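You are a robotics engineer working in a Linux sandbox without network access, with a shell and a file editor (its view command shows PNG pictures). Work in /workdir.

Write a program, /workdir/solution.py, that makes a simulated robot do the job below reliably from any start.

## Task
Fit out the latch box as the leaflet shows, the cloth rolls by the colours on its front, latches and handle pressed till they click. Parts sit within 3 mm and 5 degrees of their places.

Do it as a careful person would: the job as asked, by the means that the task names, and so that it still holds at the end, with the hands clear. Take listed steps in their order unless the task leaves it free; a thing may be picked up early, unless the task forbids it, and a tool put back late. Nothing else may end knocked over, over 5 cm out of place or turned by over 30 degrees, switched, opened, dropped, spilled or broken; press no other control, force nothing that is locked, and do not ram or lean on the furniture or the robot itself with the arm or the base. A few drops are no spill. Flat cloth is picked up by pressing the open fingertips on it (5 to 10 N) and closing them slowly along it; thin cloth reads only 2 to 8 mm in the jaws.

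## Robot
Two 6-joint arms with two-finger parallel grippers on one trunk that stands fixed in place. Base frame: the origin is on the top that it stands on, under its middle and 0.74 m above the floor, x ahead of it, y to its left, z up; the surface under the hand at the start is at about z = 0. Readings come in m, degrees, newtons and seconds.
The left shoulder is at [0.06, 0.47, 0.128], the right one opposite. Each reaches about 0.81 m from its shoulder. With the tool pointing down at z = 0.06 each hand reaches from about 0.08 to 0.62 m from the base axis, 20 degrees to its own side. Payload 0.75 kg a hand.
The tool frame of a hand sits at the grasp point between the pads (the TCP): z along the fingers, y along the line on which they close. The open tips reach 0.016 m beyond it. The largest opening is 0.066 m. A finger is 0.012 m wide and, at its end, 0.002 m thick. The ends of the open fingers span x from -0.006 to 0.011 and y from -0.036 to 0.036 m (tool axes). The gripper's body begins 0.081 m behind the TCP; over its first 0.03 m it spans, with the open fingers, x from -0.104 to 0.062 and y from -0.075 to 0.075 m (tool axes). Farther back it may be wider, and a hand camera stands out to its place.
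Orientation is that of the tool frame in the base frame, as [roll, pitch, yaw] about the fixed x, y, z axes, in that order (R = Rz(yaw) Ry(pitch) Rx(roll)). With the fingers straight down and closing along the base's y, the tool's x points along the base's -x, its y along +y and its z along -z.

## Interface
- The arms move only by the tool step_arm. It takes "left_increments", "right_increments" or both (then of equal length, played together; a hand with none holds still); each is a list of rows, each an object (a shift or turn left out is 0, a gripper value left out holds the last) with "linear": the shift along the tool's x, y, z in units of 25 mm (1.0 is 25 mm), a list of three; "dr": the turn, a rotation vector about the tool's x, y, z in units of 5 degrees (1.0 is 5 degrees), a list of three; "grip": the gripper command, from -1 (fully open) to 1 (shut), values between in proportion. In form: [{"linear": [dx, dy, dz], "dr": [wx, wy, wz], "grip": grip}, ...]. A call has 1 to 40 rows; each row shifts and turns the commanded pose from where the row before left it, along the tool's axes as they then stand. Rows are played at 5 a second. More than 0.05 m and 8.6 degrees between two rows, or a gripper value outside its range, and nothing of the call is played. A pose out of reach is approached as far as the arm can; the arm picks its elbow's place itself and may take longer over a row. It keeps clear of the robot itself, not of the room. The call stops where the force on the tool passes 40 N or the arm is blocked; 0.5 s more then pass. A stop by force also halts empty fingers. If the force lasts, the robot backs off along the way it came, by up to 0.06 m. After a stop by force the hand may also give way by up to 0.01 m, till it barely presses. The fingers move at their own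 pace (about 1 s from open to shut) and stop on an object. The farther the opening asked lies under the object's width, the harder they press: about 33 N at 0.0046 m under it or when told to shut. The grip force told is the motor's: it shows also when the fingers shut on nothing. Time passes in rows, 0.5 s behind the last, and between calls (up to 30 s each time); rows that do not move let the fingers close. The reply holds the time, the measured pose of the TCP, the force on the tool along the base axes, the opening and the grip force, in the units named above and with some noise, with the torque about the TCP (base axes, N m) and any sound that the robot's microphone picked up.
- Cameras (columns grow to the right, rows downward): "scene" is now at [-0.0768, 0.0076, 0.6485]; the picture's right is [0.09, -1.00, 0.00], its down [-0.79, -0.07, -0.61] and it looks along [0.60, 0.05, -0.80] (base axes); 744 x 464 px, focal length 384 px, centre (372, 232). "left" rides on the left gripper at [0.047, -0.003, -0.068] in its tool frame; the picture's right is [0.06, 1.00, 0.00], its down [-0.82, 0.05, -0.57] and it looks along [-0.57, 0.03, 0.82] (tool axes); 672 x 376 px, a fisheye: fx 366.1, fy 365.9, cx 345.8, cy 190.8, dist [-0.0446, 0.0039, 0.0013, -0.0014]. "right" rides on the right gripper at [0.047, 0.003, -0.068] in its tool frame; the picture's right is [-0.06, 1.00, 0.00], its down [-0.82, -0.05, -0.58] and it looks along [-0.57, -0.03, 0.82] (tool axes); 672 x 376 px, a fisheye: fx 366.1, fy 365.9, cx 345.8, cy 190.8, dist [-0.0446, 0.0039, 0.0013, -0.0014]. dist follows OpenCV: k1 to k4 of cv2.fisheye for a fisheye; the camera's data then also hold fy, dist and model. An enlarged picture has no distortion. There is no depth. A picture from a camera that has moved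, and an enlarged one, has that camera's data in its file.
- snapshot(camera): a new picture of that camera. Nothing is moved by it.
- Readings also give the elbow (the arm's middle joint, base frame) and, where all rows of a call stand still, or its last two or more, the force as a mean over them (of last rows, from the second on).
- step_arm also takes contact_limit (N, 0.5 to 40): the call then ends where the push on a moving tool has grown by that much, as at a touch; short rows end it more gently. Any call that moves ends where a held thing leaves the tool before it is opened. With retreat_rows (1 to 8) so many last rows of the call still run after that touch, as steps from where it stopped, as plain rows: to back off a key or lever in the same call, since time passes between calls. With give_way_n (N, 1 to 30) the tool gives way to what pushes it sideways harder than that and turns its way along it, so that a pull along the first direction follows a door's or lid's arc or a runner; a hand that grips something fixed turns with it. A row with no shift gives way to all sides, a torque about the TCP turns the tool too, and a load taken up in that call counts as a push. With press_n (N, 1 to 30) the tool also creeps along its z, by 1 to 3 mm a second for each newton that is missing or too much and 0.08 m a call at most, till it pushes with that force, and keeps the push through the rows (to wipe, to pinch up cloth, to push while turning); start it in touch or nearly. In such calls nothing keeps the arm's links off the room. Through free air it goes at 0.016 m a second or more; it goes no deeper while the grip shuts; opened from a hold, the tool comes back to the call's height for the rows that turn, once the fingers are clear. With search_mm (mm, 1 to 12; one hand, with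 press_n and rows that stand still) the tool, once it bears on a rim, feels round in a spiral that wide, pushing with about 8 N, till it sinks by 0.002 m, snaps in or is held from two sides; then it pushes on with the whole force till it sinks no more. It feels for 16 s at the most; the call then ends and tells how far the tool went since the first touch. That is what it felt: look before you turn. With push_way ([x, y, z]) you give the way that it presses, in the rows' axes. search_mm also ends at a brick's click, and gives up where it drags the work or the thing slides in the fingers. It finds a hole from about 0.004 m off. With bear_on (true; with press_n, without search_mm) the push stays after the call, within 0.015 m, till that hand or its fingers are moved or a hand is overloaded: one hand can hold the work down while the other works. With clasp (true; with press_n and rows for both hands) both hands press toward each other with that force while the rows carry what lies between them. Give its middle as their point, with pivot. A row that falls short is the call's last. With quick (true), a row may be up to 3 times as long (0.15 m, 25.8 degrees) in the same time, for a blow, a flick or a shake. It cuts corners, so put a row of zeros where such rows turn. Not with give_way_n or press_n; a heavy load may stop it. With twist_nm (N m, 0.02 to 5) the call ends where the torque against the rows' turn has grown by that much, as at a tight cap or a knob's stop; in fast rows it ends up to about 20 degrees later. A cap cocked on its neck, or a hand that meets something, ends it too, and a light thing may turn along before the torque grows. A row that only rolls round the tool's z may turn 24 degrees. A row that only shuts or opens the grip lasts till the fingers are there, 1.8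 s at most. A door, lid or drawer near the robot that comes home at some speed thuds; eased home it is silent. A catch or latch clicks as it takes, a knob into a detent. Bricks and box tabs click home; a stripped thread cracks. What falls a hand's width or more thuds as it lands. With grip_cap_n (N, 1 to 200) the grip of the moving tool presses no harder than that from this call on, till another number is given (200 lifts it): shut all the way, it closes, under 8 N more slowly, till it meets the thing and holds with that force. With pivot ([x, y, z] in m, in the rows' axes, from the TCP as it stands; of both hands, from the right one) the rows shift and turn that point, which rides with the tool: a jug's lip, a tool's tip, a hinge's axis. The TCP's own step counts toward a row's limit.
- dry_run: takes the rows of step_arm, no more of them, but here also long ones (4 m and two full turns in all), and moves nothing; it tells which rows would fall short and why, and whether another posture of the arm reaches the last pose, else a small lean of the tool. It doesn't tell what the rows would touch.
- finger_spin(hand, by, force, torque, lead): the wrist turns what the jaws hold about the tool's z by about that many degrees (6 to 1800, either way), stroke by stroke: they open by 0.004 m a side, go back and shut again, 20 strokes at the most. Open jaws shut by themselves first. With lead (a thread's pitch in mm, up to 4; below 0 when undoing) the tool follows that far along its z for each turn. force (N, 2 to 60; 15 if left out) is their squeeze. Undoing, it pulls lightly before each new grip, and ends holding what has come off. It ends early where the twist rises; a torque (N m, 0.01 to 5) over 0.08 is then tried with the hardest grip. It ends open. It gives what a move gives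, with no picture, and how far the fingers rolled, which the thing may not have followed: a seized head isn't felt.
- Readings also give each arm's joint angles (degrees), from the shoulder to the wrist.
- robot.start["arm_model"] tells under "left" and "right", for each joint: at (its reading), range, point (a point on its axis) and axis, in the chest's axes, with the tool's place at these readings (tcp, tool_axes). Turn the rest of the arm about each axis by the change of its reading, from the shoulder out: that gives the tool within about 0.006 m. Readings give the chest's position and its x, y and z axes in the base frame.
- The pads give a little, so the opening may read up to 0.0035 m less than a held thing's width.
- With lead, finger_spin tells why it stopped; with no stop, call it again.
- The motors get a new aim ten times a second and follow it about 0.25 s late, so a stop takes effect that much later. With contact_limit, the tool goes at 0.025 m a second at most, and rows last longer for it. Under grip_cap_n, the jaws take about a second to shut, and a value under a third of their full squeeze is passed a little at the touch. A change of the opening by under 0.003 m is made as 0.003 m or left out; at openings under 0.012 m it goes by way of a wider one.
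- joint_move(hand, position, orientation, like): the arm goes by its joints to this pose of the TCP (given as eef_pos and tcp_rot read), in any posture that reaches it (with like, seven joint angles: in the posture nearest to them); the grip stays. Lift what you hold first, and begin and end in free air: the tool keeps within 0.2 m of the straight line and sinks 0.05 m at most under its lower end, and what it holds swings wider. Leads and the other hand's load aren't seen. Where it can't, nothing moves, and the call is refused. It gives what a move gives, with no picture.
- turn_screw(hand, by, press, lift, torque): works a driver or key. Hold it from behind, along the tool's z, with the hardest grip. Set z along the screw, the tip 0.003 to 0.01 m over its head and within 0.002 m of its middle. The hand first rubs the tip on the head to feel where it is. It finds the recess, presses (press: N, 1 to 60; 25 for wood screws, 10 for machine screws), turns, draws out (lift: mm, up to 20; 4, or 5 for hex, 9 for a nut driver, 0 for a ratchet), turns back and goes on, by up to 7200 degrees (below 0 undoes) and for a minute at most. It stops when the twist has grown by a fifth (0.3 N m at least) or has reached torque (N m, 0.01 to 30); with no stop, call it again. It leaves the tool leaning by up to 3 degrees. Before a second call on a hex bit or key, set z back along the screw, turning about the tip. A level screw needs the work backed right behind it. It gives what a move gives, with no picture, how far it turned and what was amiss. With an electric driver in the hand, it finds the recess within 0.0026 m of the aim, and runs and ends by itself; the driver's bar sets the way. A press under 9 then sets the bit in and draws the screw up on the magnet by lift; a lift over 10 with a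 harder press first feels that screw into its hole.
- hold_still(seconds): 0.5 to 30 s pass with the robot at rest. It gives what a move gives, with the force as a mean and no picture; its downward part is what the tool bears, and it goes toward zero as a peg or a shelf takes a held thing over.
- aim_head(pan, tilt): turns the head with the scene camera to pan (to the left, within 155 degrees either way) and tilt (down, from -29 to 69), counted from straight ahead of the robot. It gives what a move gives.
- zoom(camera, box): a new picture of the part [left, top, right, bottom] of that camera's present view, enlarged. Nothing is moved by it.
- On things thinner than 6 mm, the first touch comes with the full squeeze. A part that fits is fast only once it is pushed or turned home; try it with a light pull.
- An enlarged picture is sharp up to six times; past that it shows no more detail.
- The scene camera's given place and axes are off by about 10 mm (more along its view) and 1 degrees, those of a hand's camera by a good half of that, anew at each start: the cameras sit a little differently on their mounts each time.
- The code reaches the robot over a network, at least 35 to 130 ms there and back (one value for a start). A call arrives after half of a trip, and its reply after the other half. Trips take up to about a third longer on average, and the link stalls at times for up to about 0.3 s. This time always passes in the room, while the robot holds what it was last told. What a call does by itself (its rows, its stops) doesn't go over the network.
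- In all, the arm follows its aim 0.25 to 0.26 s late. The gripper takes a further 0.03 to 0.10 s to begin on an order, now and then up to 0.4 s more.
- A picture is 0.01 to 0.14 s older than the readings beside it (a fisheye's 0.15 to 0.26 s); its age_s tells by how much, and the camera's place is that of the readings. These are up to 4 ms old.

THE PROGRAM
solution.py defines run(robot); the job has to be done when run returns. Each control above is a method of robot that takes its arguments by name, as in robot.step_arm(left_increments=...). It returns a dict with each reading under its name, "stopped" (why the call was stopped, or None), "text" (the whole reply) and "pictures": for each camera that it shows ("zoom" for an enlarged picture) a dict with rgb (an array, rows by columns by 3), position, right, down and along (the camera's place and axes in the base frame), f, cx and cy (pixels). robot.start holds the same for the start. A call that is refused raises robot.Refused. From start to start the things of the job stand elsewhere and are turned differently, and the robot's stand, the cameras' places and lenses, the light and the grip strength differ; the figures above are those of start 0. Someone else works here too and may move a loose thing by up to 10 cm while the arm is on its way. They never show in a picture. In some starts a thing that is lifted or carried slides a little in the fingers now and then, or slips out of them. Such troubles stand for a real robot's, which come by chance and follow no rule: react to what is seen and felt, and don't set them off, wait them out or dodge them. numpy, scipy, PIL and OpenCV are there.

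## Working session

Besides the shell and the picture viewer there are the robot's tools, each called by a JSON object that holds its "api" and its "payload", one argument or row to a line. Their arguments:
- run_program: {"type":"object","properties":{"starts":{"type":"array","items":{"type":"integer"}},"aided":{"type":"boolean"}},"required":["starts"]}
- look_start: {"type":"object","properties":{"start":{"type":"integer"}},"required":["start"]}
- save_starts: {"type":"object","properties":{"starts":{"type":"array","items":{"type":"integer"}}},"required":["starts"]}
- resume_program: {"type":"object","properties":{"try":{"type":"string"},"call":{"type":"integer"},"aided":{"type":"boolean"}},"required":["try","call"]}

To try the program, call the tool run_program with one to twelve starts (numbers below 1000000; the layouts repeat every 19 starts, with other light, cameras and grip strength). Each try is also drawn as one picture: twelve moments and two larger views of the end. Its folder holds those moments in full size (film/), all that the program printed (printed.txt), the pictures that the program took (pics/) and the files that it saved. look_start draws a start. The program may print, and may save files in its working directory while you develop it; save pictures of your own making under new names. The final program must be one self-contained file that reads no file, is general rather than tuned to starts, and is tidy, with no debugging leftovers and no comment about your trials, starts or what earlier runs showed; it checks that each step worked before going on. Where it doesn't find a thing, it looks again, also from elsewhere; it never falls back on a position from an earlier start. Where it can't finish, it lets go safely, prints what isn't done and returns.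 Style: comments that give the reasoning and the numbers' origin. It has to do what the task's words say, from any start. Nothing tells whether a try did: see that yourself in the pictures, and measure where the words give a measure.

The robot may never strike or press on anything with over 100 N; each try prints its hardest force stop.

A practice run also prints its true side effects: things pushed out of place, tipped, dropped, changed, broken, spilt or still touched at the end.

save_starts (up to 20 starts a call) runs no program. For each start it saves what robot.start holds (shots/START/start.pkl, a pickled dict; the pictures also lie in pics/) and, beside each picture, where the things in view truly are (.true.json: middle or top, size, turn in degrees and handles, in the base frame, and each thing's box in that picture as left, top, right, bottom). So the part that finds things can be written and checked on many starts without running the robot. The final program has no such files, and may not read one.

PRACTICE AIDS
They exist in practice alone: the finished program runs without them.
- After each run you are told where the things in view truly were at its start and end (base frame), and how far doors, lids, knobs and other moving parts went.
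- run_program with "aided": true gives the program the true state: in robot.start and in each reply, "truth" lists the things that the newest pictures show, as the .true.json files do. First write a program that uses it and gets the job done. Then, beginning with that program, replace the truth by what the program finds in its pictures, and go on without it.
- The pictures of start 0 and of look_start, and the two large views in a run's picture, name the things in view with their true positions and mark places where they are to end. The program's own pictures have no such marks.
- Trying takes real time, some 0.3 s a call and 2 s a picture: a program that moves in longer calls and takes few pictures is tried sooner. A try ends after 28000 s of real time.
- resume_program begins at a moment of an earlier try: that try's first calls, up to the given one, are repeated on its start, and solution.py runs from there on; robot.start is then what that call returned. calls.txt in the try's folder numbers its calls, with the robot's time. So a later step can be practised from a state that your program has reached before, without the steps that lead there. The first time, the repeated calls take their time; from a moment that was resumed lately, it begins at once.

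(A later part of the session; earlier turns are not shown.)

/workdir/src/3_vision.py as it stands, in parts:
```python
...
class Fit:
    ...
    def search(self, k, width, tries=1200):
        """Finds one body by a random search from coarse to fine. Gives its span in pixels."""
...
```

```bash
cd /workdir && grep -v '^ *[0-9.]* *[0-9.]*      [a-z]* [a-z]* *[0-9]' runs/012_start0/log.txt | sed -n 9,125p | cut -c1-230
```

```text
  12.1   8.2 fit 008 refine_kit 0.4s cam[-0.05 0.04 -0.04 | -0.00 -0.00 -0.00] box 2108/0.93[-0.01 0.01 0.00 | 0.00 0.00 0.00] board 2546/0.88
  25.2   8.3   run/prepare/calibrate l n=19 to (60.0 240.0 235.0 | 180.0 0.0 90.0) off [0.87 -1.37 0.30 | -0.10 0.00 -0.22] F [ 1. -2. -1.] op 30.1 
  25.2   9.0 fit 009 look 0.6s hand[4.32 6.99 0.55 | 1.37 1.31 -1.95] box 423/0.74[-0.13 0.01 0.00 | 0.00 0.00 0.00] board 243/0.81
  25.2   9.0      look True op 30.1
  30.0   9.0   run/prepare/calibrate l n=14 to (-40.0 130.0 215.0 | 180.0 0.0 135.0) off [-0.69 0.53 0.21 | -0.15 -0.19 0.11] F [ 1. -4.  1.] op 30.1 
  30.0   9.4 fit 010 look 0.3s hand[0.25 -0.13 0.05 | -0.37 0.05 -0.11] box 609/0.80[-0.02 -0.02 0.00 | 0.00 0.00 -0.00] board 378/0.88
  30.0   9.4      look True op 30.1
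  34.0   9.5   run/prepare/calibrate l n=11 to (-30.0 310.0 200.1 | 179.8 -0.0 165.1) off [-0.62 2.83 -1.10 | 0.08 0.15 0.21] F [ 0.  1. -2.] op 30.1 
  34.0   9.7 fit 011 look 0.2s hand[-2.01 -0.92 -0.10 | -0.10 0.01 0.03] box 312/0.76[-0.02 -0.03 0.00 | 0.00 0.00 -0.02] board 200/0.93
  34.0   9.7      look True op 30.1
  38.2   9.8   run/prepare/calibrate l n=13 to (110.5 330.4 190.0 | 180.0 -0.0 120.0) off [0.58 -0.47 0.14 | 0.01 0.05 -0.28] F [ 4. -2.  2.] op 30.1 
  38.2  10.0 fit 012 look 0.2s hand[-0.17 0.03 -0.05 | 0.09 0.18 -0.08] box 5/1.00[0.00 -0.00 0.00 | 0.00 0.00 -0.00] board 96/0.97 lid 123/0.49
  38.2  10.0      look True op 30.1
  44.9  10.1   prepare/park/travel l n=22 to (-9.2 545.7 278.1 | -179.9 0.1 -158.6) off [-1.03 -0.14 -0.12 | 0.05 -0.02 0.12] F [-0. -2.  1.] op 30.1 
  51.0  10.1   run/prepare/calibrate r n=19 to (60.0 -240.0 235.0 | -180.0 0.0 -90.0) off [0.51 1.61 -0.40 | 0.10 -0.00 -0.02] F [2. 4. 1.] op 30.1 
  51.0  10.9 fit 013 look 0.7s hand[5.39 0.98 0.47 | 1.23 0.09 3.50] box 607/0.67[0.05 0.03 0.00 | 0.00 0.00 0.03] board 388/0.79
  51.0  10.9      look True op 30.1
  55.9  10.9   run/prepare/calibrate r n=14 to (-40.0 -130.0 215.0 | -180.0 -0.0 -135.0) off [0.67 -0.58 -0.14 | -0.11 -0.02 0.05] F [ 1.  3. -0.] op 30.1 
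  55.9  11.3 fit 014 look 0.3s hand[-0.65 0.53 0.43 | 0.31 0.09 -0.09] box 634/0.73[-0.09 -0.09 0.00 | 0.00 0.00 -0.03] board 430/0.89
  55.9  11.3      look True op 30.1
  59.9  11.4   run/prepare/calibrate r n=11 to (-29.9 -310.1 199.8 | -179.9 0.0 -165.0) off [-1.13 -1.14 0.74 | 0.08 -0.24 0.10] F [-2. -2. -0.] op 30.1 
  59.9  11.6 fit 015 look 0.2s hand[-1.08 0.72 -1.13 | 0.29 -0.04 -0.04] box 134/0.71[-0.02 0.00 0.00 | 0.00 0.00 -0.00] board 649/0.84
  59.9  11.6      look True op 30.1
  64.1  11.7   run/prepare/calibrate r n=13 to (110.2 -330.3 190.2 | -179.9 -0.1 -120.0) off [0.59 -1.37 0.05 | -0.05 0.11 -0.06] F [-1. -1. -3.] op 30.1 
  64.1  11.9 fit 016 look 0.2s hand[-0.43 -0.04 -0.34 | 0.05 0.03 0.05] box[0.00 0.00 0.00 | 0.00 0.00 0.00] board 320/0.96
  64.1  11.9      look True op 30.1
  70.8  12.0   prepare/park/travel r n=22 to (-20.8 -534.2 278.4 | -180.0 0.0 157.3) off [-0.81 0.40 -0.66 | 0.05 0.07 -0.15] F [-2.  2. -4.] op 30.1 
  70.8  12.0 ===== long divider (0.0 0.0 12.5 | 0.0 0.0 0.0)
  80.2  12.1   run/pick/travel r n=31 to (215.0 -302.9 108.0 | -180.0 0.0 -90.0) off [0.07 0.78 0.64 | 0.10 -0.18 -0.01] F [-2. -1. -1.] op 13.0 
  80.2  12.4 fit 017 look 0.3s hand[0.26 0.37 -0.70 | 0.03 0.02 0.05] box[0.00 0.00 0.00 | 0.00 0.00 0.00] board 336/0.81 long 153/0.98[-0.25 0.19 0.02 | 0.04 -0.05 0.05]
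  80.2  12.4      look True op 13.0 long divider (214.8 -304.9 10.0 | 0.0 -0.1 0.0)
  82.5  12.5   pick/settle/glide r n=3 to (214.6 -302.7 90.1 | -179.9 0.0 -90.0) off [-0.20 -0.04 -0.31 | -0.01 0.09 0.03] F [ 0. -0.  1.] op 13.0 
  84.3  12.5   run/pick/glide r n=3 to (214.7 -302.7 68.1 | -179.9 0.0 -90.0) off [0.23 0.04 0.23 | -0.04 0.09 -0.04] F [-4. -1. -1.] op 13.0 
  84.3  12.7 fit 018 look 0.2s hand[0.07 0.46 0.13 | 0.01 -0.01 0.02] box[0.00 0.00 0.00 | 0.00 0.00 0.00] board 313/0.80 long 163/0.98[-0.07 0.04 0.02 | 0.04 -0.03 0.04]
  84.3  12.7      look True op 13.0 long divider (214.7 -304.8 10.0 | 0.1 -0.1 0.1)
  87.7  12.8   run/pick/glide r n=4 to (215.1 -302.3 96.6 | -180.0 -0.0 -90.0) off [-0.82 -0.22 -5.73 | -0.23 0.73 0.07] F [ 9.  5. -1.] op 1.9 load (213.5 -305.4 32.4 | -0.2 0.6 0.1)
  95.3  13.1   run/put/travel r n=30 to (-0.2 2.5 150.6 | 179.9 -0.1 -90.1) off [-0.71 -0.22 0.05 | 0.08 -0.11 0.06] F [ 1.  2. -0.] op 1.9 load (-0.9 -0.4 92.1 | 0.1 -0.1 -0.0)
  95.3  13.8 fit 019 look 0.7s hand[0.87 -0.23 1.22 | -0.02 0.07 -0.07] box 1693/0.86[0.22 0.12 0.00 | 0.00 0.00 0.02] board 626/0.86 long 518/0.91[1.20 -0.34 1.49 | 0.13 -0.22 -0.26]
  95.3  13.9      look True op 1.9 long divider (0.3 -0.7 93.6 | 0.2 -0.3 -0.3)
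  97.7  13.9   put/settle/glide r n=1 to (-0.3 3.0 144.2 | 179.6 -0.2 -89.9) off [-0.71 0.29 2.18 | 0.22 0.17 0.15] F [ -3. -10.  -3.] op 1.9 load (-1.2 0.6 88.1 | 0.2 0.2 0.1)
  99.8  13.9   put/settle/nudge r n=3 to (-0.1 3.0 144.2 | 179.4 -0.2 -89.9) off [1.23 -0.68 -0.38 | -0.07 0.02 0.01] F [2. 4. 4.] op 1.9 load (0.9 -0.7 85.6 | -0.1 0.3 0.0)
 101.4  13.9   put/settle/nudge r n=2 to (-0.1 3.0 144.2 | 179.4 -0.2 -89.7) off [0.73 -0.67 -0.32 | -0.16 0.13 -0.06] F [-1. -2. -1.] op 1.9 load (0.3 -0.8 85.7 | -0.2 0.4 0.1)
 101.4  14.6 fit 020 look 0.6s hand[-0.19 0.08 0.11 | -0.00 0.02 0.00] box 1794/0.87[-0.00 -0.00 0.00 | 0.00 0.00 0.00] board 612/0.88 long 514/0.92[-0.21 0.13 0.00 | -0.01 0.01 -0.01]
 101.4  14.6      look True op 1.9 long divider (0.1 -0.7 85.7 | -0.2 0.4 0.1)
 104.2  14.7   put/settle/nudge r n=2 to (0.1 3.1 143.3 | 179.2 -0.4 -89.7) off [-1.04 -0.82 0.97 | -0.08 0.00 -0.07] F [-2. -4. -0.] op 1.9 load (-1.3 -0.9 86.0 | -0.3 0.4 0.1)
 105.8  14.7   put/settle/nudge r n=2 to (0.1 3.2 143.3 | 179.2 -0.5 -89.8) off [0.08 0.12 -0.74 | -0.11 0.01 0.07] F [2. 6. 3.] op 1.9 load (-0.2 0.0 84.2 | -0.4 0.4 0.1)
 108.2  14.7   run/put/nudge r n=5 to (-0.0 3.6 135.2 | 178.9 -1.3 -89.7) off [-0.22 -0.21 -0.28 | -0.13 -0.05 -0.04] F [ -4. -11.  -4.] op 1.9 load (-0.9 -0.7 76.7 | -1.2 0.6 0.1)
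 108.2  15.4 fit 021 look 0.7s hand[0.21 0.06 0.17 | -0.03 0.05 0.02] box 1805/0.86[-0.00 0.00 0.00 | 0.00 0.00 -0.00] board 597/0.87 long 509/0.94[0.19 0.02 0.22 | -0.03 0.03 0.04]
 108.2  15.5      look True op 1.9 long divider (-0.7 -0.7 76.9 | -1.3 0.7 0.1)
 111.3  15.5   run/put/glide r n=4 to (-0.3 2.9 119.1 | 179.6 -0.2 -89.9) off [0.44 0.59 -8.18 | -0.70 0.22 0.10] F [ 5. 14.  0.] op 1.9 load (-0.1 -0.1 52.7 | -0.7 0.2 0.1)
 113.4  15.5   run/put/glide r n=4 to (-0.3 2.9 94.9 | 179.6 -0.2 -89.9) off [-0.03 0.08 -1.13 | -0.00 -0.05 0.02] F [-2. -2. -1.] op 1.9 load (-0.3 0.1 35.5 | 0.0 -0.1 -0.0)
 115.6  15.5   run/put/glide r n=5 to (-0.3 2.9 77.7 | 179.6 -0.2 -89.9) off [0.22 0.46 -0.81 | -0.09 0.03 0.07] F [1. 2. 1.] op 1.9 load (-0.1 0.4 18.6 | -0.1 0.0 0.0)
 117.2  15.6   run/put/glide r n=2 to (-0.3 2.9 69.3 | 179.6 -0.2 -89.9) off [0.43 0.67 2.90 | 0.11 -0.10 0.06] F [ 5. 12.  9.] op 1.9 load (0.2 0.8 13.9 | 0.1 -0.1 0.0)
 118.7  15.6   run/put/glide r n=1 to (-0.3 2.9 69.3 | 179.6 -0.2 -89.9) off [0.63 1.07 2.79 | 0.30 -0.21 0.05] F [2. 6. 5.] op 1.9 load (0.5 1.4 13.8 | 0.3 -0.2 0.0)
 118.7  16.3 fit 022 look 0.6s hand[-0.24 -0.14 0.00 | -0.02 0.16 -0.02] box 1829/0.85[0.05 0.04 0.00 | 0.00 0.00 -0.00] board 767/0.85 long 443/0.92[-0.61 -0.44 0.01 | -0.42 0.39 -0.10]
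 118.7  16.3      look True op 1.9 long divider (-0.1 1.0 13.8 | -0.1 0.2 -0.1)
 123.1  16.3   run/release/glide r n=6 to (0.4 3.8 111.9 | 179.7 0.1 -89.9) off [-0.40 0.01 -7.41 | -0.68 0.16 0.03] F [ 0.  1. -4.] op 12.7 
 123.1  16.6 fit 023 look 0.3s hand[-0.04 -0.09 -0.07 | -0.05 0.05 0.01] box 485/0.80[-0.08 -0.02 0.00 | 0.00 0.00 0.02] board 152/0.73 long 161/0.96[-0.41 0.04 0.11 | 0.22 -0.16 0.02]
 123.1  16.6      look True op 12.7 long divider (-0.5 1.0 13.9 | 0.1 0.0 -0.1)
 123.1  16.6 ===== short divider (0.0 76.5 12.5 | 0.0 0.0 0.0)
 131.2  17.2   run/pick/travel r n=25 to (-41.6 -204.9 105.6 | 180.0 24.2 180.0) off [-0.47 -0.02 -0.53 | -0.04 0.27 -0.02] F [-1. -5. -3.] op 12.7 
 131.2  17.5 fit 024 look 0.3s hand[-0.87 1.33 -0.15 | 0.37 0.06 0.16] box 215/0.79[-0.01 0.08 0.00 | 0.00 0.00 -0.02] board 477/0.86 short 96/0.94[-0.26 0.01 0.00 | 0.04 -0.01 -0.04]
 131.2  17.5      look True op 12.7 short divider (-0.4 -205.1 10.0 | 0.0 -0.0 -0.1)
 133.6  17.6   pick/settle/glide r n=3 to (-34.5 -205.2 89.4 | -180.0 24.0 179.9) off [0.26 -0.14 -0.29 | -0.17 0.07 -0.21] F [-1.  2. -1.] op 12.7 
 135.5  17.6   run/pick/glide r n=3 to (-25.6 -205.2 69.3 | -180.0 24.0 179.9) off [-0.27 -0.27 -0.46 | -0.09 0.08 0.22] F [-2. -4. -3.] op 12.7 
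 135.5  18.0 fit 025 look 0.3s hand[-0.32 0.16 0.06 | 0.08 0.05 0.09] box 76/0.74[-0.07 0.05 0.00 | 0.00 0.00 -0.03] board 407/0.86 short 19/0.58 short 114/0.95[0.19 -0.02 0.02 | -0.06 0.03 -0.06]
 135.5  18.0      look True op 12.7 short divider (-0.2 -205.1 10.0 | -0.0 0.0 -0.1)
 137.7  18.0   pick/settle/nudge r n=2 to (-25.4 -205.0 69.2 | 180.0 23.9 -179.9) off [-0.03 -0.02 0.33 | 0.01 -0.08 0.06] F [ 0.  0. -1.] op 12.7 
 140.7  18.0   run/pick/glide r n=4 to (-25.2 -205.1 97.7 | 179.9 24.1 -179.9) off [-0.13 0.34 -1.16 | -0.09 0.13 0.16] F [ 0.  1. -4.] op 1.9 load (-0.3 -204.7 36.9 | -0.2 0.1 0.0)
 146.9  18.2   run/put/travel r n=24 to (-24.9 76.0 151.8 | 180.0 24.2 -179.9) off [-1.62 0.48 0.32 | 0.31 0.11 -0.36] F [ 2. 14.  6.] op 1.9 load (-1.5 76.7 92.5 | 0.2 0.1 -0.5)
 146.9  18.8 fit 026 look 0.5s hand[-0.59 1.53 0.38 | 0.23 0.14 -0.03] box 1105/0.79[0.09 -0.11 0.00 | 0.00 0.00 0.04] board 819/0.80 lid 18/0.39 short 116/0.84[-1.09 1.51 -0.32 | 0.25 0.75 -0.01]
 146.9  18.9      look True op 1.9 short divider (-2.6 78.2 92.2 | 0.4 0.8 -0.5)
 149.3  18.9   put/settle/glide r n=1 to (-25.5 76.5 146.0 | 179.9 24.7 -179.8) off [-0.64 0.35 -5.00 | -0.44 0.08 0.00] F [ -1. -10.  -6.] op 1.9 load (-0.8 76.3 81.0 | -0.5 0.1 0.0)
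 150.7  18.9   put/settle/glide r n=1 to (-25.6 76.6 146.0 | 179.8 24.7 -179.8) off [1.02 -0.46 -3.82 | -0.46 0.06 0.01] F [ 3. 24.  6.] op 1.9 load (0.9 75.7 82.2 | -0.5 0.1 0.0)
 152.8  18.9   put/settle/nudge r n=4 to (-25.6 76.6 146.0 | 179.9 24.7 -179.7) off [-0.07 -0.09 -4.12 | -0.25 0.05 0.07] F [ 2. 16.  2.] op 1.9 load (-0.2 76.3 81.9 | -0.3 0.0 0.2)
 154.9  18.9   put/settle/nudge r n=4 to (-25.6 76.4 146.0 | 179.7 24.7 -179.7) off [-0.03 0.28 -3.31 | -0.43 0.06 0.01] F [ 1. 11.  1.] op 1.9 load (-0.2 76.5 82.7 | -0.3 0.0 0.2)
 156.7  18.9   put/settle/nudge r n=3 to (-25.6 76.5 146.0 | 179.8 24.7 -179.7) off [0.27 0.03 -2.62 | -0.24 0.04 -0.05] F [ 3. 27.  5.] op 1.9 load (0.1 76.4 83.4 | -0.2 0.0 0.1)
 156.7  19.6 fit 027 look 0.5s hand[-0.11 0.41 -0.11 | 0.01 -0.03 -0.01] box 946/0.80[0.04 0.01 0.00 | 0.00 0.00 0.02] board 806/0.86 short 111/0.82[-0.27 0.42 -0.40 | 0.03 0.21 -0.02]
 156.7  19.6      look True op 1.9 short divider (-0.2 76.8 83.0 | -0.2 0.2 0.1)
 159.4  19.6   put/settle/nudge r n=3 to (-25.4 76.6 145.3 | 179.9 24.7 -179.7) off [-0.11 -0.49 -1.24 | -0.35 0.03 0.02] F [ 1. 10. -1.] op 1.9 load (-0.2 75.8 83.7 | -0.4 0.2 0.2)
 161.1  19.6   put/settle/nudge r n=2 to (-25.4 76.7 145.3 | -180.0 24.8 -179.6) off [0.02 0.43 0.18 | 0.13 0.01 0.07] F [ 0.  5. -2.] op 1.9 load (-0.1 77.2 85.2 | -0.0 0.2 0.2)
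 163.5  19.7   run/put/nudge r n=6 to (-25.5 77.4 137.3 | -179.2 24.6 -179.2) off [0.43 -0.66 5.58 | 0.54 -0.20 -0.05] F [ 2. 10.  3.] op 1.9 load (0.3 76.5 82.6 | -0.3 0.1 0.2)
 163.5  20.2 fit 028 look 0.5s hand[-0.04 0.33 0.25 | -0.00 -0.03 0.01] box 931/0.82[0.02 0.00 0.00 | 0.00 0.00 0.02] board 805/0.86 short 109/0.83[-0.22 0.36 0.11 | 0.03 0.16 0.01]
 163.5  20.2      look True op 1.9 short divider (0.1 76.9 82.7 | -0.3 0.3 0.2)
 166.6  20.3   run/put/glide r n=5 to (-25.6 76.5 126.9 | 179.9 25.1 -179.8) off [-0.18 0.42 -0.34 | -0.01 0.01 0.14] F [ 2. 24.  2.] op 1.9 load (-0.2 76.9 66.3 | -0.0 0.0 0.2)
 168.9  20.3   run/put/glide r n=5 to (-25.6 76.5 110.6 | 179.9 25.1 -179.8) off [-0.48 -0.58 -0.33 | -0.03 0.02 0.08] F [ -1. -13.  -8.] op 1.9 load (-0.6 75.9 49.9 | -0.0 0.0 0.1)
 171.1  20.3   run/put/glide r n=5 to (-25.6 76.6 94.2 | 179.9 25.1 -179.8) off [-0.07 -0.21 5.21 | 0.40 -0.09 -0.05] F [1. 8. 3.] op 1.9 load (-0.1 76.7 39.2 | 0.4 -0.1 -0.0)
 173.2  20.3   run/put/glide r n=4 to (-25.6 76.6 83.4 | 179.9 25.1 -179.8) off [-0.06 -0.56 5.95 | 0.38 -0.19 0.02] F [-0.  4.  1.] op 1.9 load (0.0 76.4 29.2 | 0.4 -0.2 0.0)
 175.2  20.4   run/put/glide r n=4 to (-25.6 76.6 73.5 | 179.9 25.1 -179.8) off [0.15 -0.97 6.82 | 0.47 -0.19 -0.07] F [-1. -9. -2.] op 1.9 load (0.2 76.1 20.1 | 0.5 -0.2 -0.1)
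 177.0  20.4   run/put/glide r n=3 to (-25.6 76.7 71.3 | 179.9 25.1 -179.8) off [0.08 0.46 7.53 | 0.74 -0.11 0.05] F [ 0. -5. -0.] op 1.9 load (0.1 77.9 18.6 | 0.7 -0.1 0.1)
 178.7  20.4   run/put/glide r n=2 to (-25.6 76.7 71.3 | 179.9 25.1 -179.8) off [0.29 0.43 6.32 | 0.55 -0.10 -0.03] F [ 0. -8. -2.] op 1.9 load (0.3 77.7 17.4 | 0.6 -0.1 -0.0)
 180.3  20.4   run/put/glide r n=2 to (-25.6 76.7 71.3 | 179.9 25.1 -179.8) off [0.19 -0.10 4.91 | 0.38 -0.09 0.08] F [ -1. -18.  -4.] op 1.9 load (0.2 77.0 15.9 | 0.4 -0.1 0.1)
 182.0  20.4   run/put/glide r n=2 to (-25.6 76.7 71.3 | 179.9 25.1 -179.8) off [0.20 0.57 5.60 | 0.46 -0.19 0.03] F [ -1. -11.  -3.] op 1.9 load (0.3 77.7 16.7 | 0.5 -0.2 0.0)
 182.0  21.2 fit 029 look 0.7s hand[-0.63 -0.28 0.19 | 0.10 0.13 0.04] box 826/0.66[0.04 0.11 0.00 | 0.00 0.00 0.02] board 346/0.67 short 110/0.73[0.16 -0.12 1.83 | 0.20 0.17 -0.02]
 182.0  21.2      look True op 1.9 short divider (0.4 77.6 18.5 | 0.7 -0.0 0.0)
 186.5  21.2   run/release/glide r n=6 to (-43.0 76.4 113.4 | 179.3 25.2 -180.0) off [0.01 0.67 -0.86 | -0.22 -0.09 0.44] F [ 3. 29.  4.] op 12.7 
 186.5  21.5 fit 030 look 0.2s hand[0.01 0.18 0.36 | 0.14 -0.03 -0.03] box 822/0.73[-0.00 0.09 0.00 | 0.00 0.00 0.03] board 125/0.61 lid 139/0.55 short 85/0.93[0.24 -0.19 0.33 | -0.15 -0.44 -0.10]
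 186.5  21.5      look True op 12.7 short divider (0.7 77.4 18.9 | 0.5 -0.5 -0.1)
 186.5  21.5 ===== short divider (0.0 25.5 12.5 | 0.0 0.0 0.0)
 193.3  21.7   run/pick/travel r n=21 to (-31.7 -250.4 108.0 | -179.8 12.0 -179.9) off [0.76 0.37 4.21 | 0.57 -0.50 0.34] F [-1. -2.  1.] op 12.7 
 193.3  22.0 fit 031 look 0.3s hand[-0.31 0.64 -0.34 | 0.11 0.13 0.02] box 134/0.64[-0.12 0.12 0.00 | 0.00 0.00 -0.06] board 642/0.82 handle 19/0.53 short 93/1.00[-0.09 0.01 0.01 | -0.00 -0.00 -0.08]
 193.3  22.0      look True op 12.7 short divider (-0.2 -250.1 10.0 | -0.0 0.0 -0.1)
 195.6  22.1   pick/settle/glide r n=3 to (-28.3 -250.1 90.9 | -179.9 12.0 179.9) off [0.30 -1.03 0.37 | 0.02 -0.13 -0.13] F [ 2.  1. -0.] op 12.7 
 197.2  22.1   pick/settle/nudge r n=2 to (-28.3 -250.0 90.8 | -179.9 12.1 180.0) off [0.07 0.52 0.23 | -0.00 -0.04 0.09] F [-1. -1. -2.] op 12.7 
 199.1  22.1   run/pick/glide r n=3 to (-23.7 -250.1 69.3 | -180.0 12.0 179.9) off [0.26 -0.04 -0.26 | -0.08 -0.04 0.25] F [-1.  1. -2.] op 12.7 
 199.1  22.4 fit 032 look 0.3s hand[-0.36 0.20 -0.04 | -0.02 0.08 0.04] box 27/0.57[-0.03 0.02 0.00 | 0.00 0.00 -0.01] board 600/0.75 short 129/0.97[0.17 0.03 0.00 | 0.02 -0.01 0.01]
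 199.1  22.5      look True op 12.7 short divider (-0.1 -250.1 10.0 | -0.0 -0.0 -0.1)
 202.6  22.5   run/pick/glide r n=4 to (-23.7 -249.9 97.2 | -179.9 11.9 -179.8) off [0.10 0.59 1.25 | 0.29 -0.07 0.18] F [ 0.  0. -2.] op 1.9 load (0.3 -249.0 39.3 | 0.3 -0.1 0.1)
 208.9  22.7   run/put/travel r n=24 to (-23.5 25.5 151.3 | -179.8 12.0 -179.6) off [-1.10 -0.64 1.96 | 0.28 0.07 -0.13] F [ -2. -12.  -6.] op 1.9 load (-0.8 25.1 94.1 | 0.2 -0.0 -0.1)
 208.9  23.4 fit 033 look 0.6s hand[-0.42 0.96 0.41 | 0.17 0.03 -0.01] box 1661/0.87[0.16 0.57 0.00 | 0.00 0.00 -0.02] board 1047/0.82 short 153/0.92[-1.18 0.84 -0.83 | -0.13 0.90 0.04]
 208.9  23.4      look True op 1.9 short divider (-2.0 25.9 93.3 | 0.1 0.9 -0.0)
 211.3  23.5   put/settle/glide r n=1 to (-23.9 25.8 146.0 | 179.8 12.8 -179.7) off [-0.36 0.64 1.56 | 0.17 -0.02 0.05] F [0. 2. 0.] op 1.9 load (-0.3 26.6 87.5 | 0.2 -0.0 0.1)
 211.3  24.1 fit 034 look 0.5s hand[-0.16 -0.11 -0.11 | -0.06 0.04 -0.02] box 1614/0.87[0.01 0.05 0.00 | 0.00 0.00 -0.00] board 974/0.82 short 150/0.91[-0.34 -0.16 -0.62 | -0.04 0.29 -0.04]
 211.3  24.1      look True op 1.9 short divider (-0.7 26.5 86.9 | 0.1 0.3 0.1)
 214.0  24.1   put/settle/nudge r n=3 to (-23.7 26.0 145.5 | 180.0 12.7 -179.7) off [0.02 -0.09 0.89 | 0.13 0.05 0.06] F [ -3. -12.  -6.] op 1.9 load (-0.1 25.9 85.9 | 0.0 0.4 0.1)
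 216.5  24.2   run/put/nudge r n=6 to (-23.8 26.7 137.5 | -179.2 12.4 -179.5) off [0.37 0.25 4.10 | 0.23 -0.08 -0.20] F [ -4. -16.  -6.] op 1.9 load (0.1 26.2 81.0 | -0.7 0.5 -0.1)
 216.5  24.8 fit 035 look 0.6s hand[-0.09 0.37 -0.01 | 0.11 0.02 -0.00] box 1572/0.86[0.00 0.00 0.00 | 0.00 0.00 0.00] board 930/0.80 short 148/0.90[-0.07 0.41 -0.13 | 0.03 0.04 0.03]
```

View /workdir/runs/012_start0/film.png

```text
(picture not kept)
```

```bash
cd /workdir && cat > /tmp/e1.py <<'E'
import re,sys,numpy as np,collections
for run in sys.argv[1:]:
    st=collections.defaultdict(list); print(run)
    prev=''
    for l in open(f'runs/{run}/log.txt'):
        m=re.search(r'^\s*([\d.]+)\s+[\d.]+\s+(\S+) ([lr]) n=(\d+) to \((.*?)\) off \[(.*?)\]',l)
        if m:
            o=np.array([float(x) for x in m[6].replace('|','').split()]); st[m[2],m[3]].append(o)
            if abs(o[2])>3.2 and float(m[1])>200: print('  ',l.strip()[:150])
    for k,v in st.items(): v=np.array(v); print(k,len(v),'med',np.median(np.abs(v),0).round(2),'max',np.abs(v).max(0)[:3].round(1))
E
python /tmp/e1.py 012_start0 012_start10
```

```text
012_start0
   216.5  24.2   run/put/nudge r n=6 to (-23.8 26.7 137.5 | -179.2 12.4 -179.5) off [0.37 0.25 4.10 | 0.23 -0.08 -0.20] F [ -4. -16.  -6.] op 1.9 load (0
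   233.7  25.9   run/release/glide r n=6 to (-33.1 26.4 113.0 | 179.5 13.1 -180.0) off [-0.76 0.24 -4.27 | -0.51 0.06 0.00] F [ 2. 10. -0.] op 12.7
   268.9  29.6   run/put/glide r n=5 to (24.4 -24.5 121.3 | 180.0 -0.7 -179.8) off [1.64 0.16 -5.98 | -0.49 0.05 -0.16] F [ 2.  4. -3.] op 1.9 load (1.8 
   280.6  30.3   run/release/glide r n=6 to (25.7 -25.1 112.4 | 179.9 -0.5 -179.8) off [-0.49 0.21 -5.53 | -0.48 0.25 0.03] F [ 4.  7. -1.] op 12.7
   311.9  33.9   run/put/glide r n=4 to (25.8 -75.3 120.3 | 179.8 0.1 -179.9) off [0.80 0.78 -3.96 | -0.37 0.05 -0.03] F [ 7. 13.  3.] op 1.9 load (0.6 -
   324.0  34.6   run/release/glide r n=6 to (25.9 -75.3 113.4 | 179.7 0.1 -179.9) off [0.52 0.84 -3.93 | -0.47 0.26 0.13] F [ 7. 14.  1.] op 12.7
   376.6  39.0   run/put/glide l n=5 to (23.5 -98.6 147.2 | -179.6 34.2 135.6) off [0.01 -0.44 -6.16 | 0.43 0.18 -0.01] F [-1. -2. -2.] op 41.5 load (25.
   384.2  39.0   run/put/glide l n=1 to (23.6 -98.7 98.8 | -179.5 34.2 135.6) off [1.70 -1.77 3.24 | -0.43 -0.33 -0.27] F [-0.  0.  0.] op 41.5 load (27.
   388.4  39.7   run/release/glide l n=5 to (9.0 -84.0 134.7 | -179.3 34.4 135.8) off [1.87 -0.17 -10.27 | 0.89 0.14 0.11] F [ 0. -2. -4.] op 53.6
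   407.6  41.4   run/pick/glide l n=4 to (200.8 226.1 125.3 | -179.6 35.1 150.5) off [-1.33 0.41 -3.85 | 0.26 0.43 -0.06] F [-1.  0. -4.] op 41.2 load (2
   418.1  42.3   run/put/travel l n=39 to (-26.9 -98.1 179.3 | -179.6 35.0 135.6) off [-0.77 -0.04 -7.26 | 0.53 0.41 0.11] F [-0. 10. -8.] op 41.2 load (
   423.2  43.6   put/settle/nudge l n=3 to (-27.1 -99.4 171.8 | -178.9 33.4 135.8) off [-0.01 0.58 3.66 | -0.25 0.09 0.15] F [-2. 16. -7.] op 41.2 load (
   430.7  44.3   run/put/glide l n=5 to (-27.7 -98.8 149.3 | -179.0 34.1 135.9) off [0.10 -0.37 -5.72 | 0.37 0.26 -0.06] F [ 0. -1. -4.] op 41.2 load (-2
   439.1  44.4   run/put/glide l n=2 to (-27.6 -98.8 97.8 | -179.0 34.1 135.9) off [0.19 -0.16 3.30 | -0.38 -0.01 -0.13] F [-1. -1.  1.] op 41.2 load (-2
   454.1  46.0   run/pick/travel l n=31 to (31.8 400.2 134.9 | 179.8 24.1 165.0) off [1.61 -0.29 4.05 | -0.37 -0.94 -0.14] F [-3. -0.  0.] op 53.3
   486.0  49.0   run/put/glide l n=5 to (24.3 -49.0 107.3 | -179.5 23.5 150.5) off [0.11 0.59 3.43 | -0.23 -0.11 0.32] F [0. 4. 1.] op 41.2 load (25.4 -4
   488.1  49.0   run/put/glide l n=4 to (24.3 -49.1 98.5 | -179.5 23.5 150.5) off [-0.16 -0.20 3.28 | -0.26 0.02 0.18] F [-1.  3.  3.] op 41.2 load (24.9
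   489.5  49.0   run/put/glide l n=1 to (24.3 -49.1 98.5 | -179.5 23.5 150.5) off [0.03 -0.69 3.27 | -0.22 -0.10 -0.18] F [-4. 12. -2.] op 41.2 load (25.
   493.6  49.7   run/release/glide l n=5 to (10.6 -41.5 138.4 | -179.3 23.7 150.4) off [1.00 0.41 -11.35 | 1.30 0.35 0.35] F [-1.  4. -7.] op 53.0
   522.5  52.5   run/put/travel l n=39 to (-26.8 -48.3 179.3 | 180.0 23.8 135.5) off [-0.28 0.52 -9.08 | 1.02 0.12 0.38] F [-2.  7. -9.] op 41.5 load (-2
   528.5  53.9   run/put/nudge l n=5 to (-27.2 -49.5 164.5 | 179.2 22.6 135.4) off [-0.88 0.51 3.60 | -0.35 -0.02 -0.11] F [ 2. -4.  4.] op 41.5 load (-2
   536.2  54.7   run/put/glide l n=5 to (-27.4 -48.5 123.2 | 179.6 23.1 135.4) off [-1.25 0.08 3.27 | -0.70 0.22 -0.33] F [-0.  6. -2.] op 41.5 load (-27
   540.5  54.8   run/put/glide l n=4 to (-27.4 -48.5 98.6 | 179.6 23.1 135.4) off [-0.99 -0.21 3.26 | -0.54 0.05 -0.22] F [-1.  9. -2.] op 41.5 load (-26
   546.0  55.5   run/release/glide l n=5 to (-39.2 -37.0 137.6 | -180.0 23.4 135.6) off [0.20 0.03 -6.02 | 0.74 0.15 0.10] F [  3. -10.  -1.] op 53.3
   584.7  60.3   run/put/glide l n=2 to (24.8 1.5 99.0 | 179.8 23.9 134.6) off [0.24 -2.11 3.49 | -0.64 -0.03 0.04] F [1. 0. 2.] op 41.2 load (25.6 -1.9 
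   588.8  60.9   run/release/glide l n=5 to (14.1 11.5 138.5 | -179.7 24.4 134.9) off [1.59 -1.09 -5.26 | 0.60 -0.14 0.26] F [ 1. -3. -4.] op 53.3
   640.9  66.0   run/put/glide l n=2 to (-26.6 1.4 98.4 | 179.7 23.5 135.0) off [0.39 -0.27 3.46 | -0.23 -0.07 -0.32] F [ 1. -5.  3.] op 41.2 load (-25.5
   642.5  66.0   run/put/glide l n=1 to (-26.6 1.4 98.4 | 179.7 23.5 135.0) off [0.90 -0.58 3.44 | -0.49 -0.11 0.00] F [ 3. -6.  4.] op 41.2 load (-24.9 
   666.0  68.6   run/pick/glide l n=4 to (206.6 394.1 125.5 | -179.9 -12.0 164.9) off [0.14 0.08 -3.24 | 0.13 0.58 0.10] F [10. -1.  1.] op 41.2 load (20
   682.6  71.2   run/put/glide l n=5 to (22.6 49.7 150.2 | -180.0 -11.7 44.5) off [-0.04 0.11 -4.94 | 0.47 0.24 -0.09] F [-3.  8. -6.] op 41.2 load (24.5
   693.1  72.0   run/release/glide l n=5 to (17.7 44.0 140.0 | 179.9 -11.7 44.3) off [0.69 0.40 -4.24 | 0.41 0.17 -0.12] F [  5. -13.   2.] op 53.3
   781.5  81.3   put/settle/glide l n=1 to (25.1 103.5 172.6 | 179.9 23.7 135.0) off [-0.87 0.76 -4.91 | 0.71 0.32 0.13] F [-2.  5. -6.] op 41.2 load (24
   798.7  82.3   run/put/glide l n=3 to (25.1 103.5 98.6 | 179.9 23.8 134.9) off [-0.22 -0.74 3.53 | -0.25 -0.22 -0.17] F [ 2. -5.  3.] op 41.2 load (25.
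   800.1  82.3   run/put/glide l n=1 to (25.1 103.4 98.6 | 179.9 23.8 134.9) off [0.20 -0.84 3.29 | -0.51 -0.25 -0.06] F [ 3. -6.  4.] op 41.2 load (26.1
   864.8  89.9   run/pick/glide l n=4 to (174.8 0.7 94.6 | -179.3 24.0 90.3) off [-0.28 0.13 -10.56 | 0.80 0.56 -0.23] F [ 12. -14.  -0.] op 23.2 load (1
   870.3  90.2   run/put/travel l n=20 to (0.4 1.9 168.1 | -179.7 24.2 90.0) off [-0.77 1.97 -4.78 | 0.64 0.36 -0.02] F [-3.  4. -5.] op 23.2 load (-1.0 
('run/prepare/calibrate', 'l') 4 med [0.66 0.95 0.26 0.09 0.1  0.22] max [0.9 2.8 1.1]
('prepare/park/travel', 'l') 1 med [1.03 0.14 0.12 0.05 0.02 0.12] max [1.  0.1 0.1]
('run/prepare/calibrate', 'r') 4 med [0.63 1.25 0.27 0.09 0.06 0.06] max [1.1 1.6 0.7]
('prepare/park/travel', 'r') 1 med [0.81 0.4  0.66 0.05 0.07 0.15] max [0.8 0.4 0.7]
('run/pick/travel', 'r') 5 med [0.47 0.78 0.64 0.17 0.27 0.09] max [1.  0.8 4.2]
('pick/settle/glide', 'r') 5 med [0.26 0.14 0.31 0.05 0.09 0.13] max [0.3 1.  0.8]
('run/pick/glide', 'r') 10 med [0.33 0.32 0.4  0.09 0.08 0.13] max [0.8 0.6 5.7]
('run/put/travel', 'r') 5 med [0.71 0.48 1.33 0.28 0.11 0.13] max [1.6 0.7 2. ]
('put/settle/glide', 'r') 6 med [0.68 0.32 1.87 0.2  0.12 0.04] max [1.1 0.6 5. ]
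('put/settle/nudge', 'r') 14 med [0.17 0.38 0.93 0.13 0.02 0.06] max [1.2 0.8 4.1]
('run/put/nudge', 'r') 5 med [0.43 0.31 0.62 0.18 0.08 0.05] max [1.1 0.9 5.6]
('run/put/glide', 'r') 29 med [0.31 0.42 2.58 0.22 0.09 0.06] max [1.8 1.1 8.2]
('run/release/glide', 'r') 5 med [0.49 0.24 4.27 0.48 0.16 0.03] max [0.8 0.8 7.4]
('pick/settle/nudge', 'r') 2 med [0.05 0.27 0.28 0.   0.06 0.08] max [0.1 0.5 0.3]
('pick/park/travel', 'r') 1 med [0.41 0.55 1.38 0.13 0.26 0.1 ] max [0.4 0.6 1.4]
('run/pick/travel', 'l') 11 med [1.22 0.62 0.85 0.18 0.2  0.08] max [2.4 1.3 4. ]
('pick/settle/glide', 'l') 13 med [0.82 0.52 0.96 0.11 0.15 0.1 ] max [2.  2.7 2. ]
('pick/settle/nudge', 'l') 13 med [0.59 0.37 0.51 0.09 0.1  0.1 ] max [1.7 0.8 1.7]
('run/pick/glide', 'l') 22 med [0.44 0.34 0.82 0.15 0.15 0.11] max [ 1.7  2.3 10.6]
('run/put/travel', 'l') 11 med [0.52 0.86 2.3  0.27 0.1  0.11] max [6.3 2.  9.1]
('put/settle/glide', 'l') 12 med [0.98 0.76 1.45 0.16 0.16 0.12] max [4.1 1.6 4.9]
('put/settle/nudge', 'l') 18 med [0.43 0.38 1.08 0.14 0.09 0.1 ] max [1.3 1.1 3.7]
('run/put/nudge', 'l') 11 med [0.29 0.5  1.4  0.22 0.12 0.09] max [0.9 0.8 3.6]
('run/put/glide', 'l') 57 med [0.32 0.42 2.63 0.2  0.11 0.15] max [1.7 2.6 6.2]
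('run/release/glide', 'l') 11 med [0.51 0.52 3.06 0.35 0.14 0.12] max [ 1.9  1.1 11.4]
012_start10
   258.1  29.7   run/put/glide r n=1 to (26.7 -25.0 68.8 | 179.7 -0.2 -179.9) off [0.57 0.87 3.32 | 0.15 -0.05 -0.04] F [2. 3. 5.] op 1.9 load (0.7 -24.0
   337.6  36.8   run/pick/glide l n=4 to (200.4 227.6 126.2 | 179.7 45.4 134.9) off [-0.06 0.10 -4.00 | 0.25 0.51 -0.03] F [ 3. -3. -2.] op 41.4 load (20
   345.0  37.1   run/put/travel l n=29 to (23.4 -98.9 180.1 | 179.7 45.3 134.9) off [-1.75 -0.08 3.83 | -0.42 0.33 -0.40] F [  2. -14.   6.] op 41.4 load
   347.4  37.8   put/settle/glide l n=2 to (24.6 -99.6 173.8 | 179.3 44.9 134.6) off [-0.22 0.73 3.45 | -0.22 -0.04 -0.05] F [ 0. -4.  3.] op 41.4 load (
   368.4  39.1   run/put/glide l n=4 to (24.6 -99.7 98.9 | 179.3 44.7 134.5) off [1.12 -0.19 3.53 | -0.27 -0.50 -0.06] F [-3. 16. -2.] op 41.4 load (27.8
   369.8  39.1   run/put/glide l n=1 to (24.6 -99.7 98.9 | 179.3 44.7 134.5) off [1.23 -0.29 3.54 | -0.13 -0.26 -0.42] F [ 2. -8.  4.] op 41.4 load (27.6
   374.4  39.8   run/release/glide l n=6 to (6.2 -80.4 130.7 | 179.3 44.9 134.1) off [0.35 -0.20 -9.52 | 0.77 0.06 0.07] F [  2. -18.   0.] op 53.3
   401.4  42.8   run/put/travel l n=30 to (-28.3 -97.9 179.6 | 179.7 44.6 135.1) off [-2.10 -0.95 -11.02 | 1.05 0.24 0.11] F [ -0. -16.   1.] op 41.1 loa
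   403.6  43.4   put/settle/glide l n=1 to (-28.0 -98.5 173.1 | 180.0 44.6 135.3) off [-1.77 -0.50 -7.53 | 0.65 0.20 -0.16] F [  1. -12.  -1.] op 41.1 lo
   419.4  44.6   run/put/glide l n=3 to (-28.0 -98.5 98.0 | -179.9 44.9 135.4) off [0.66 -0.76 3.59 | -0.35 -0.36 -0.21] F [-0. -5.  0.] op 41.1 load (-2
   420.8  44.6   run/put/glide l n=1 to (-28.0 -98.5 98.0 | -179.9 44.9 135.4) off [0.86 -0.66 3.64 | -0.39 -0.19 -0.25] F [ 0. -4. -1.] op 41.1 load (-2
   434.8  46.5   run/pick/travel l n=32 to (26.4 408.6 131.3 | 180.0 35.0 150.1) off [-0.17 -0.02 4.81 | -0.54 -1.00 -0.32] F [0. 0. 7.] op 53.3
   457.7  47.5   run/put/travel l n=33 to (23.6 -48.4 179.9 | 179.5 35.4 134.7) off [1.11 0.82 3.46 | -0.30 0.21 0.09] F [-1.  8. -2.] op 41.1 load (26.7
   473.9  49.5   run/put/glide l n=1 to (23.6 -47.9 98.4 | 179.7 34.6 134.7) off [0.92 -1.61 3.38 | -0.28 -0.46 0.04] F [  4. -17.   6.] op 41.1 load (27
   478.3  50.0   run/release/glide l n=6 to (8.3 -33.3 134.6 | 179.8 35.1 134.6) off [0.82 -0.77 -6.24 | 0.21 -0.14 0.01] F [ 2. -4. -4.] op 52.9
   504.6  52.8   run/put/travel l n=32 to (-27.9 -48.2 179.5 | 179.8 34.9 149.9) off [-0.08 -0.25 -7.89 | 0.82 0.07 0.19] F [  0. -17.   2.] op 41.4 load
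   508.2  54.0   run/put/nudge l n=5 to (-27.8 -49.7 164.0 | 178.4 34.0 149.3) off [-1.12 0.76 3.68 | -0.38 0.11 -0.02] F [-2. 18. -7.] op 41.4 load (-27
   515.5  54.6   run/put/glide l n=4 to (-28.0 -48.7 117.5 | 179.5 34.8 149.5) off [-0.92 0.01 4.18 | -0.50 0.11 0.06] F [-0.  0.  0.] op 41.4 load (-26.
   517.7  54.6   run/put/glide l n=5 to (-28.0 -48.7 105.7 | 179.5 34.8 149.5) off [-0.54 0.24 5.44 | -0.51 -0.22 -0.27] F [-0. 10. -3.] op 41.4 load (-2
   519.7  54.7   run/put/glide l n=4 to (-28.0 -48.7 98.0 | 179.5 34.8 149.5) off [-0.15 1.72 5.02 | -0.44 -0.11 0.06] F [-3. 20. -4.] op 41.4 load (-25.
   521.3  54.7   run/put/glide l n=2 to (-28.0 -48.7 98.0 | 179.5 34.8 149.5) off [-0.84 0.91 4.13 | -0.41 0.10 0.10] F [-1. 17. -4.] op 41.4 load (-26.4
   547.8  57.3   run/put/travel l n=21 to (24.5 1.3 180.5 | 179.8 24.2 149.9) off [0.93 1.20 3.80 | -0.11 -0.19 0.09] F [ 1. -1. -0.] op 41.4 load (27.0 
   557.9  59.3   run/put/glide l n=5 to (24.8 1.4 149.0 | 179.1 23.7 149.6) off [0.39 -0.38 -5.34 | 0.35 0.30 -0.09] F [ 0. -0. -3.] op 41.4 load (25.7 1
   570.3  60.0   run/release/glide l n=6 to (10.9 8.4 138.6 | 179.4 24.0 149.4) off [0.57 -0.46 -6.98 | 0.59 0.27 -0.17] F [  4. -19.   3.] op 53.3
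   585.9  61.9   run/pick/glide l n=4 to (203.1 311.2 126.2 | 179.9 24.2 150.0) off [0.07 -0.03 -3.75 | 0.14 0.38 -0.05] F [ 1. -2. -3.] op 41.1 load (20
   596.3  62.8   run/put/travel l n=38 to (-25.7 0.9 179.9 | 179.9 24.1 135.0) off [1.35 -0.29 -8.40 | 0.92 0.08 -0.29] F [-1.  5. -7.] op 41.1 load (-24
   611.6  65.1   run/put/glide l n=3 to (-25.7 0.9 98.6 | 179.5 23.8 134.8) off [0.09 -1.08 3.54 | -0.34 0.16 0.14] F [-2. 10. -2.] op 41.1 load (-25.5 -
   613.1  65.1   run/put/glide l n=1 to (-25.7 0.9 98.6 | 179.5 23.8 134.8) off [0.59 -0.87 3.41 | -0.28 -0.03 0.12] F [-1. -1.  2.] op 41.1 load (-24.7 
   617.5  65.9   run/release/glide l n=6 to (-36.5 11.7 138.5 | 179.7 24.0 135.0) off [-0.36 -1.56 -4.77 | 0.64 0.26 -0.22] F [  1. -11.  -0.] op 53.3
   661.4  70.0   run/put/glide l n=2 to (24.8 52.6 98.6 | 179.4 23.9 134.8) off [0.21 -0.53 3.41 | -0.17 -0.25 -0.10] F [ 2. -4.  4.] op 41.1 load (26.3 
   662.8  70.0   run/put/glide l n=1 to (24.8 52.6 98.6 | 179.4 23.9 134.8) off [0.54 -0.52 3.54 | -0.30 -0.12 0.02] F [-1.  8. -2.] op 41.1 load (26.5 5
   667.9  70.8   run/release/glide l n=6 to (13.3 63.6 138.4 | 179.6 24.1 135.0) off [0.06 -1.09 -3.66 | 0.50 0.14 0.07] F [ 1. -1. -4.] op 53.3
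   694.0  73.5   run/put/travel l n=38 to (-25.3 51.4 180.9 | 180.0 12.1 45.2) off [1.38 -1.62 -8.46 | 0.66 0.25 -0.12] F [ 0. -0. -6.] op 41.1 load (-24
   766.4  80.8   run/put/glide l n=2 to (24.7 103.9 98.8 | -180.0 23.3 135.4) off [-0.30 0.28 3.64 | -0.44 -0.10 -0.19] F [ 1. -2.  4.] op 41.4 load (25.
   811.6  86.8   run/put/glide l n=1 to (-26.0 103.1 98.9 | 179.0 24.2 134.7) off [0.57 -0.84 3.62 | -0.44 -0.07 -0.00] F [ 1. -3.  4.] op 41.4 load (-24
   846.7  89.0   run/pick/glide r n=4 to (175.3 0.1 93.4 | 179.8 11.7 -90.1) off [0.91 -1.23 -9.42 | -0.60 0.31 -0.27] F [17. 17.  1.] op 23.3 load (175.
('run/prepare/calibrate', 'l') 4 med [0.18 1.06 0.4  0.04 0.11 0.12] max [0.2 1.4 1. ]
('prepare/park/travel', 'l') 1 med [0.41 0.17 0.19 0.01 0.06 0.05] max [0.4 0.2 0.2]
('run/prepare/calibrate', 'r') 4 med [0.71 0.77 0.23 0.15 0.16 0.12] max [1.2 1.5 0.6]
('prepare/park/travel', 'r') 1 med [1.25 0.01 0.06 0.11 0.31 0.15] max [1.2 0.  0.1]
('run/pick/travel', 'r') 6 med [0.66 0.88 0.83 0.13 0.13 0.11] max [1.4 1.3 2.8]
('pick/settle/glide', 'r') 6 med [0.5  0.66 0.66 0.1  0.08 0.17] max [0.9 0.8 1.4]
('run/pick/glide', 'r') 12 med [0.45 0.36 0.48 0.06 0.17 0.11] max [0.9 1.2 9.4]
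('run/put/travel', 'r') 6 med [0.84 0.54 2.09 0.14 0.08 0.08] max [1.8 0.9 2.8]
('put/settle/nudge', 'r') 15 med [0.51 0.33 1.44 0.1  0.07 0.06] max [1.2 1.  2.4]
('run/put/nudge', 'r') 6 med [0.24 0.34 0.54 0.11 0.03 0.04] max [0.5 0.4 3.8]
('run/put/glide', 'r') 28 med [0.34 0.52 2.09 0.15 0.06 0.09] max [1.7 1.8 3.5]
('run/release/glide', 'r') 6 med [0.2  0.47 2.41 0.24 0.17 0.08] max [1.1 0.7 4.5]
('pick/settle/nudge', 'r') 4 med [0.8  0.32 0.18 0.05 0.09 0.11] max [1.5 1.2 0.8]
('put/settle/glide', 'r') 6 med [0.85 0.56 0.86 0.18 0.03 0.2 ] max [1.6 1.2 3.4]
('pick/park/travel', 'r') 1 med [1.33 0.92 1.85 0.03 0.11 0.31] max [1.3 0.9 1.8]
('run/pick/travel', 'l') 10 med [0.52 0.4  1.52 0.26 0.24 0.14] max [2.3 1.3 4.8]
('pick/settle/glide', 'l') 10 med [0.58 0.43 0.82 0.12 0.08 0.12] max [1.3 1.4 2.1]
('pick/settle/nudge', 'l') 20 med [0.44 0.48 1.01 0.13 0.15 0.06] max [0.9 1.8 2.5]
('run/pick/glide', 'l') 20 med [0.22 0.48 0.8  0.15 0.15 0.04] max [1.5 1.6 4. ]
('run/put/travel', 'l') 10 med [1.33 0.88 3.82 0.36 0.2  0.13] max [ 3.8  1.6 11. ]
('put/settle/glide', 'l') 10 med [0.5  0.47 0.8  0.21 0.21 0.1 ] max [1.8 1.4 7.5]
('put/settle/nudge', 'l') 8 med [0.6  0.38 0.94 0.16 0.14 0.14] max [1.6 1.  3. ]
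('run/put/nudge', 'l') 10 med [0.42 0.26 0.54 0.13 0.12 0.06] max [1.1 1.5 3.7]
('run/put/glide', 'l') 55 med [0.46 0.38 2.86 0.18 0.12 0.12] max [1.3 1.7 5.4]
('run/release/glide', 'l') 10 med [0.36 0.45 3.05 0.29 0.14 0.07] max [0.8 1.6 9.5]
('pick/park/travel', 'l') 1 med [1.2  0.42 1.1  0.16 0.18 0.23] max [1.2 0.4 1.1]
```

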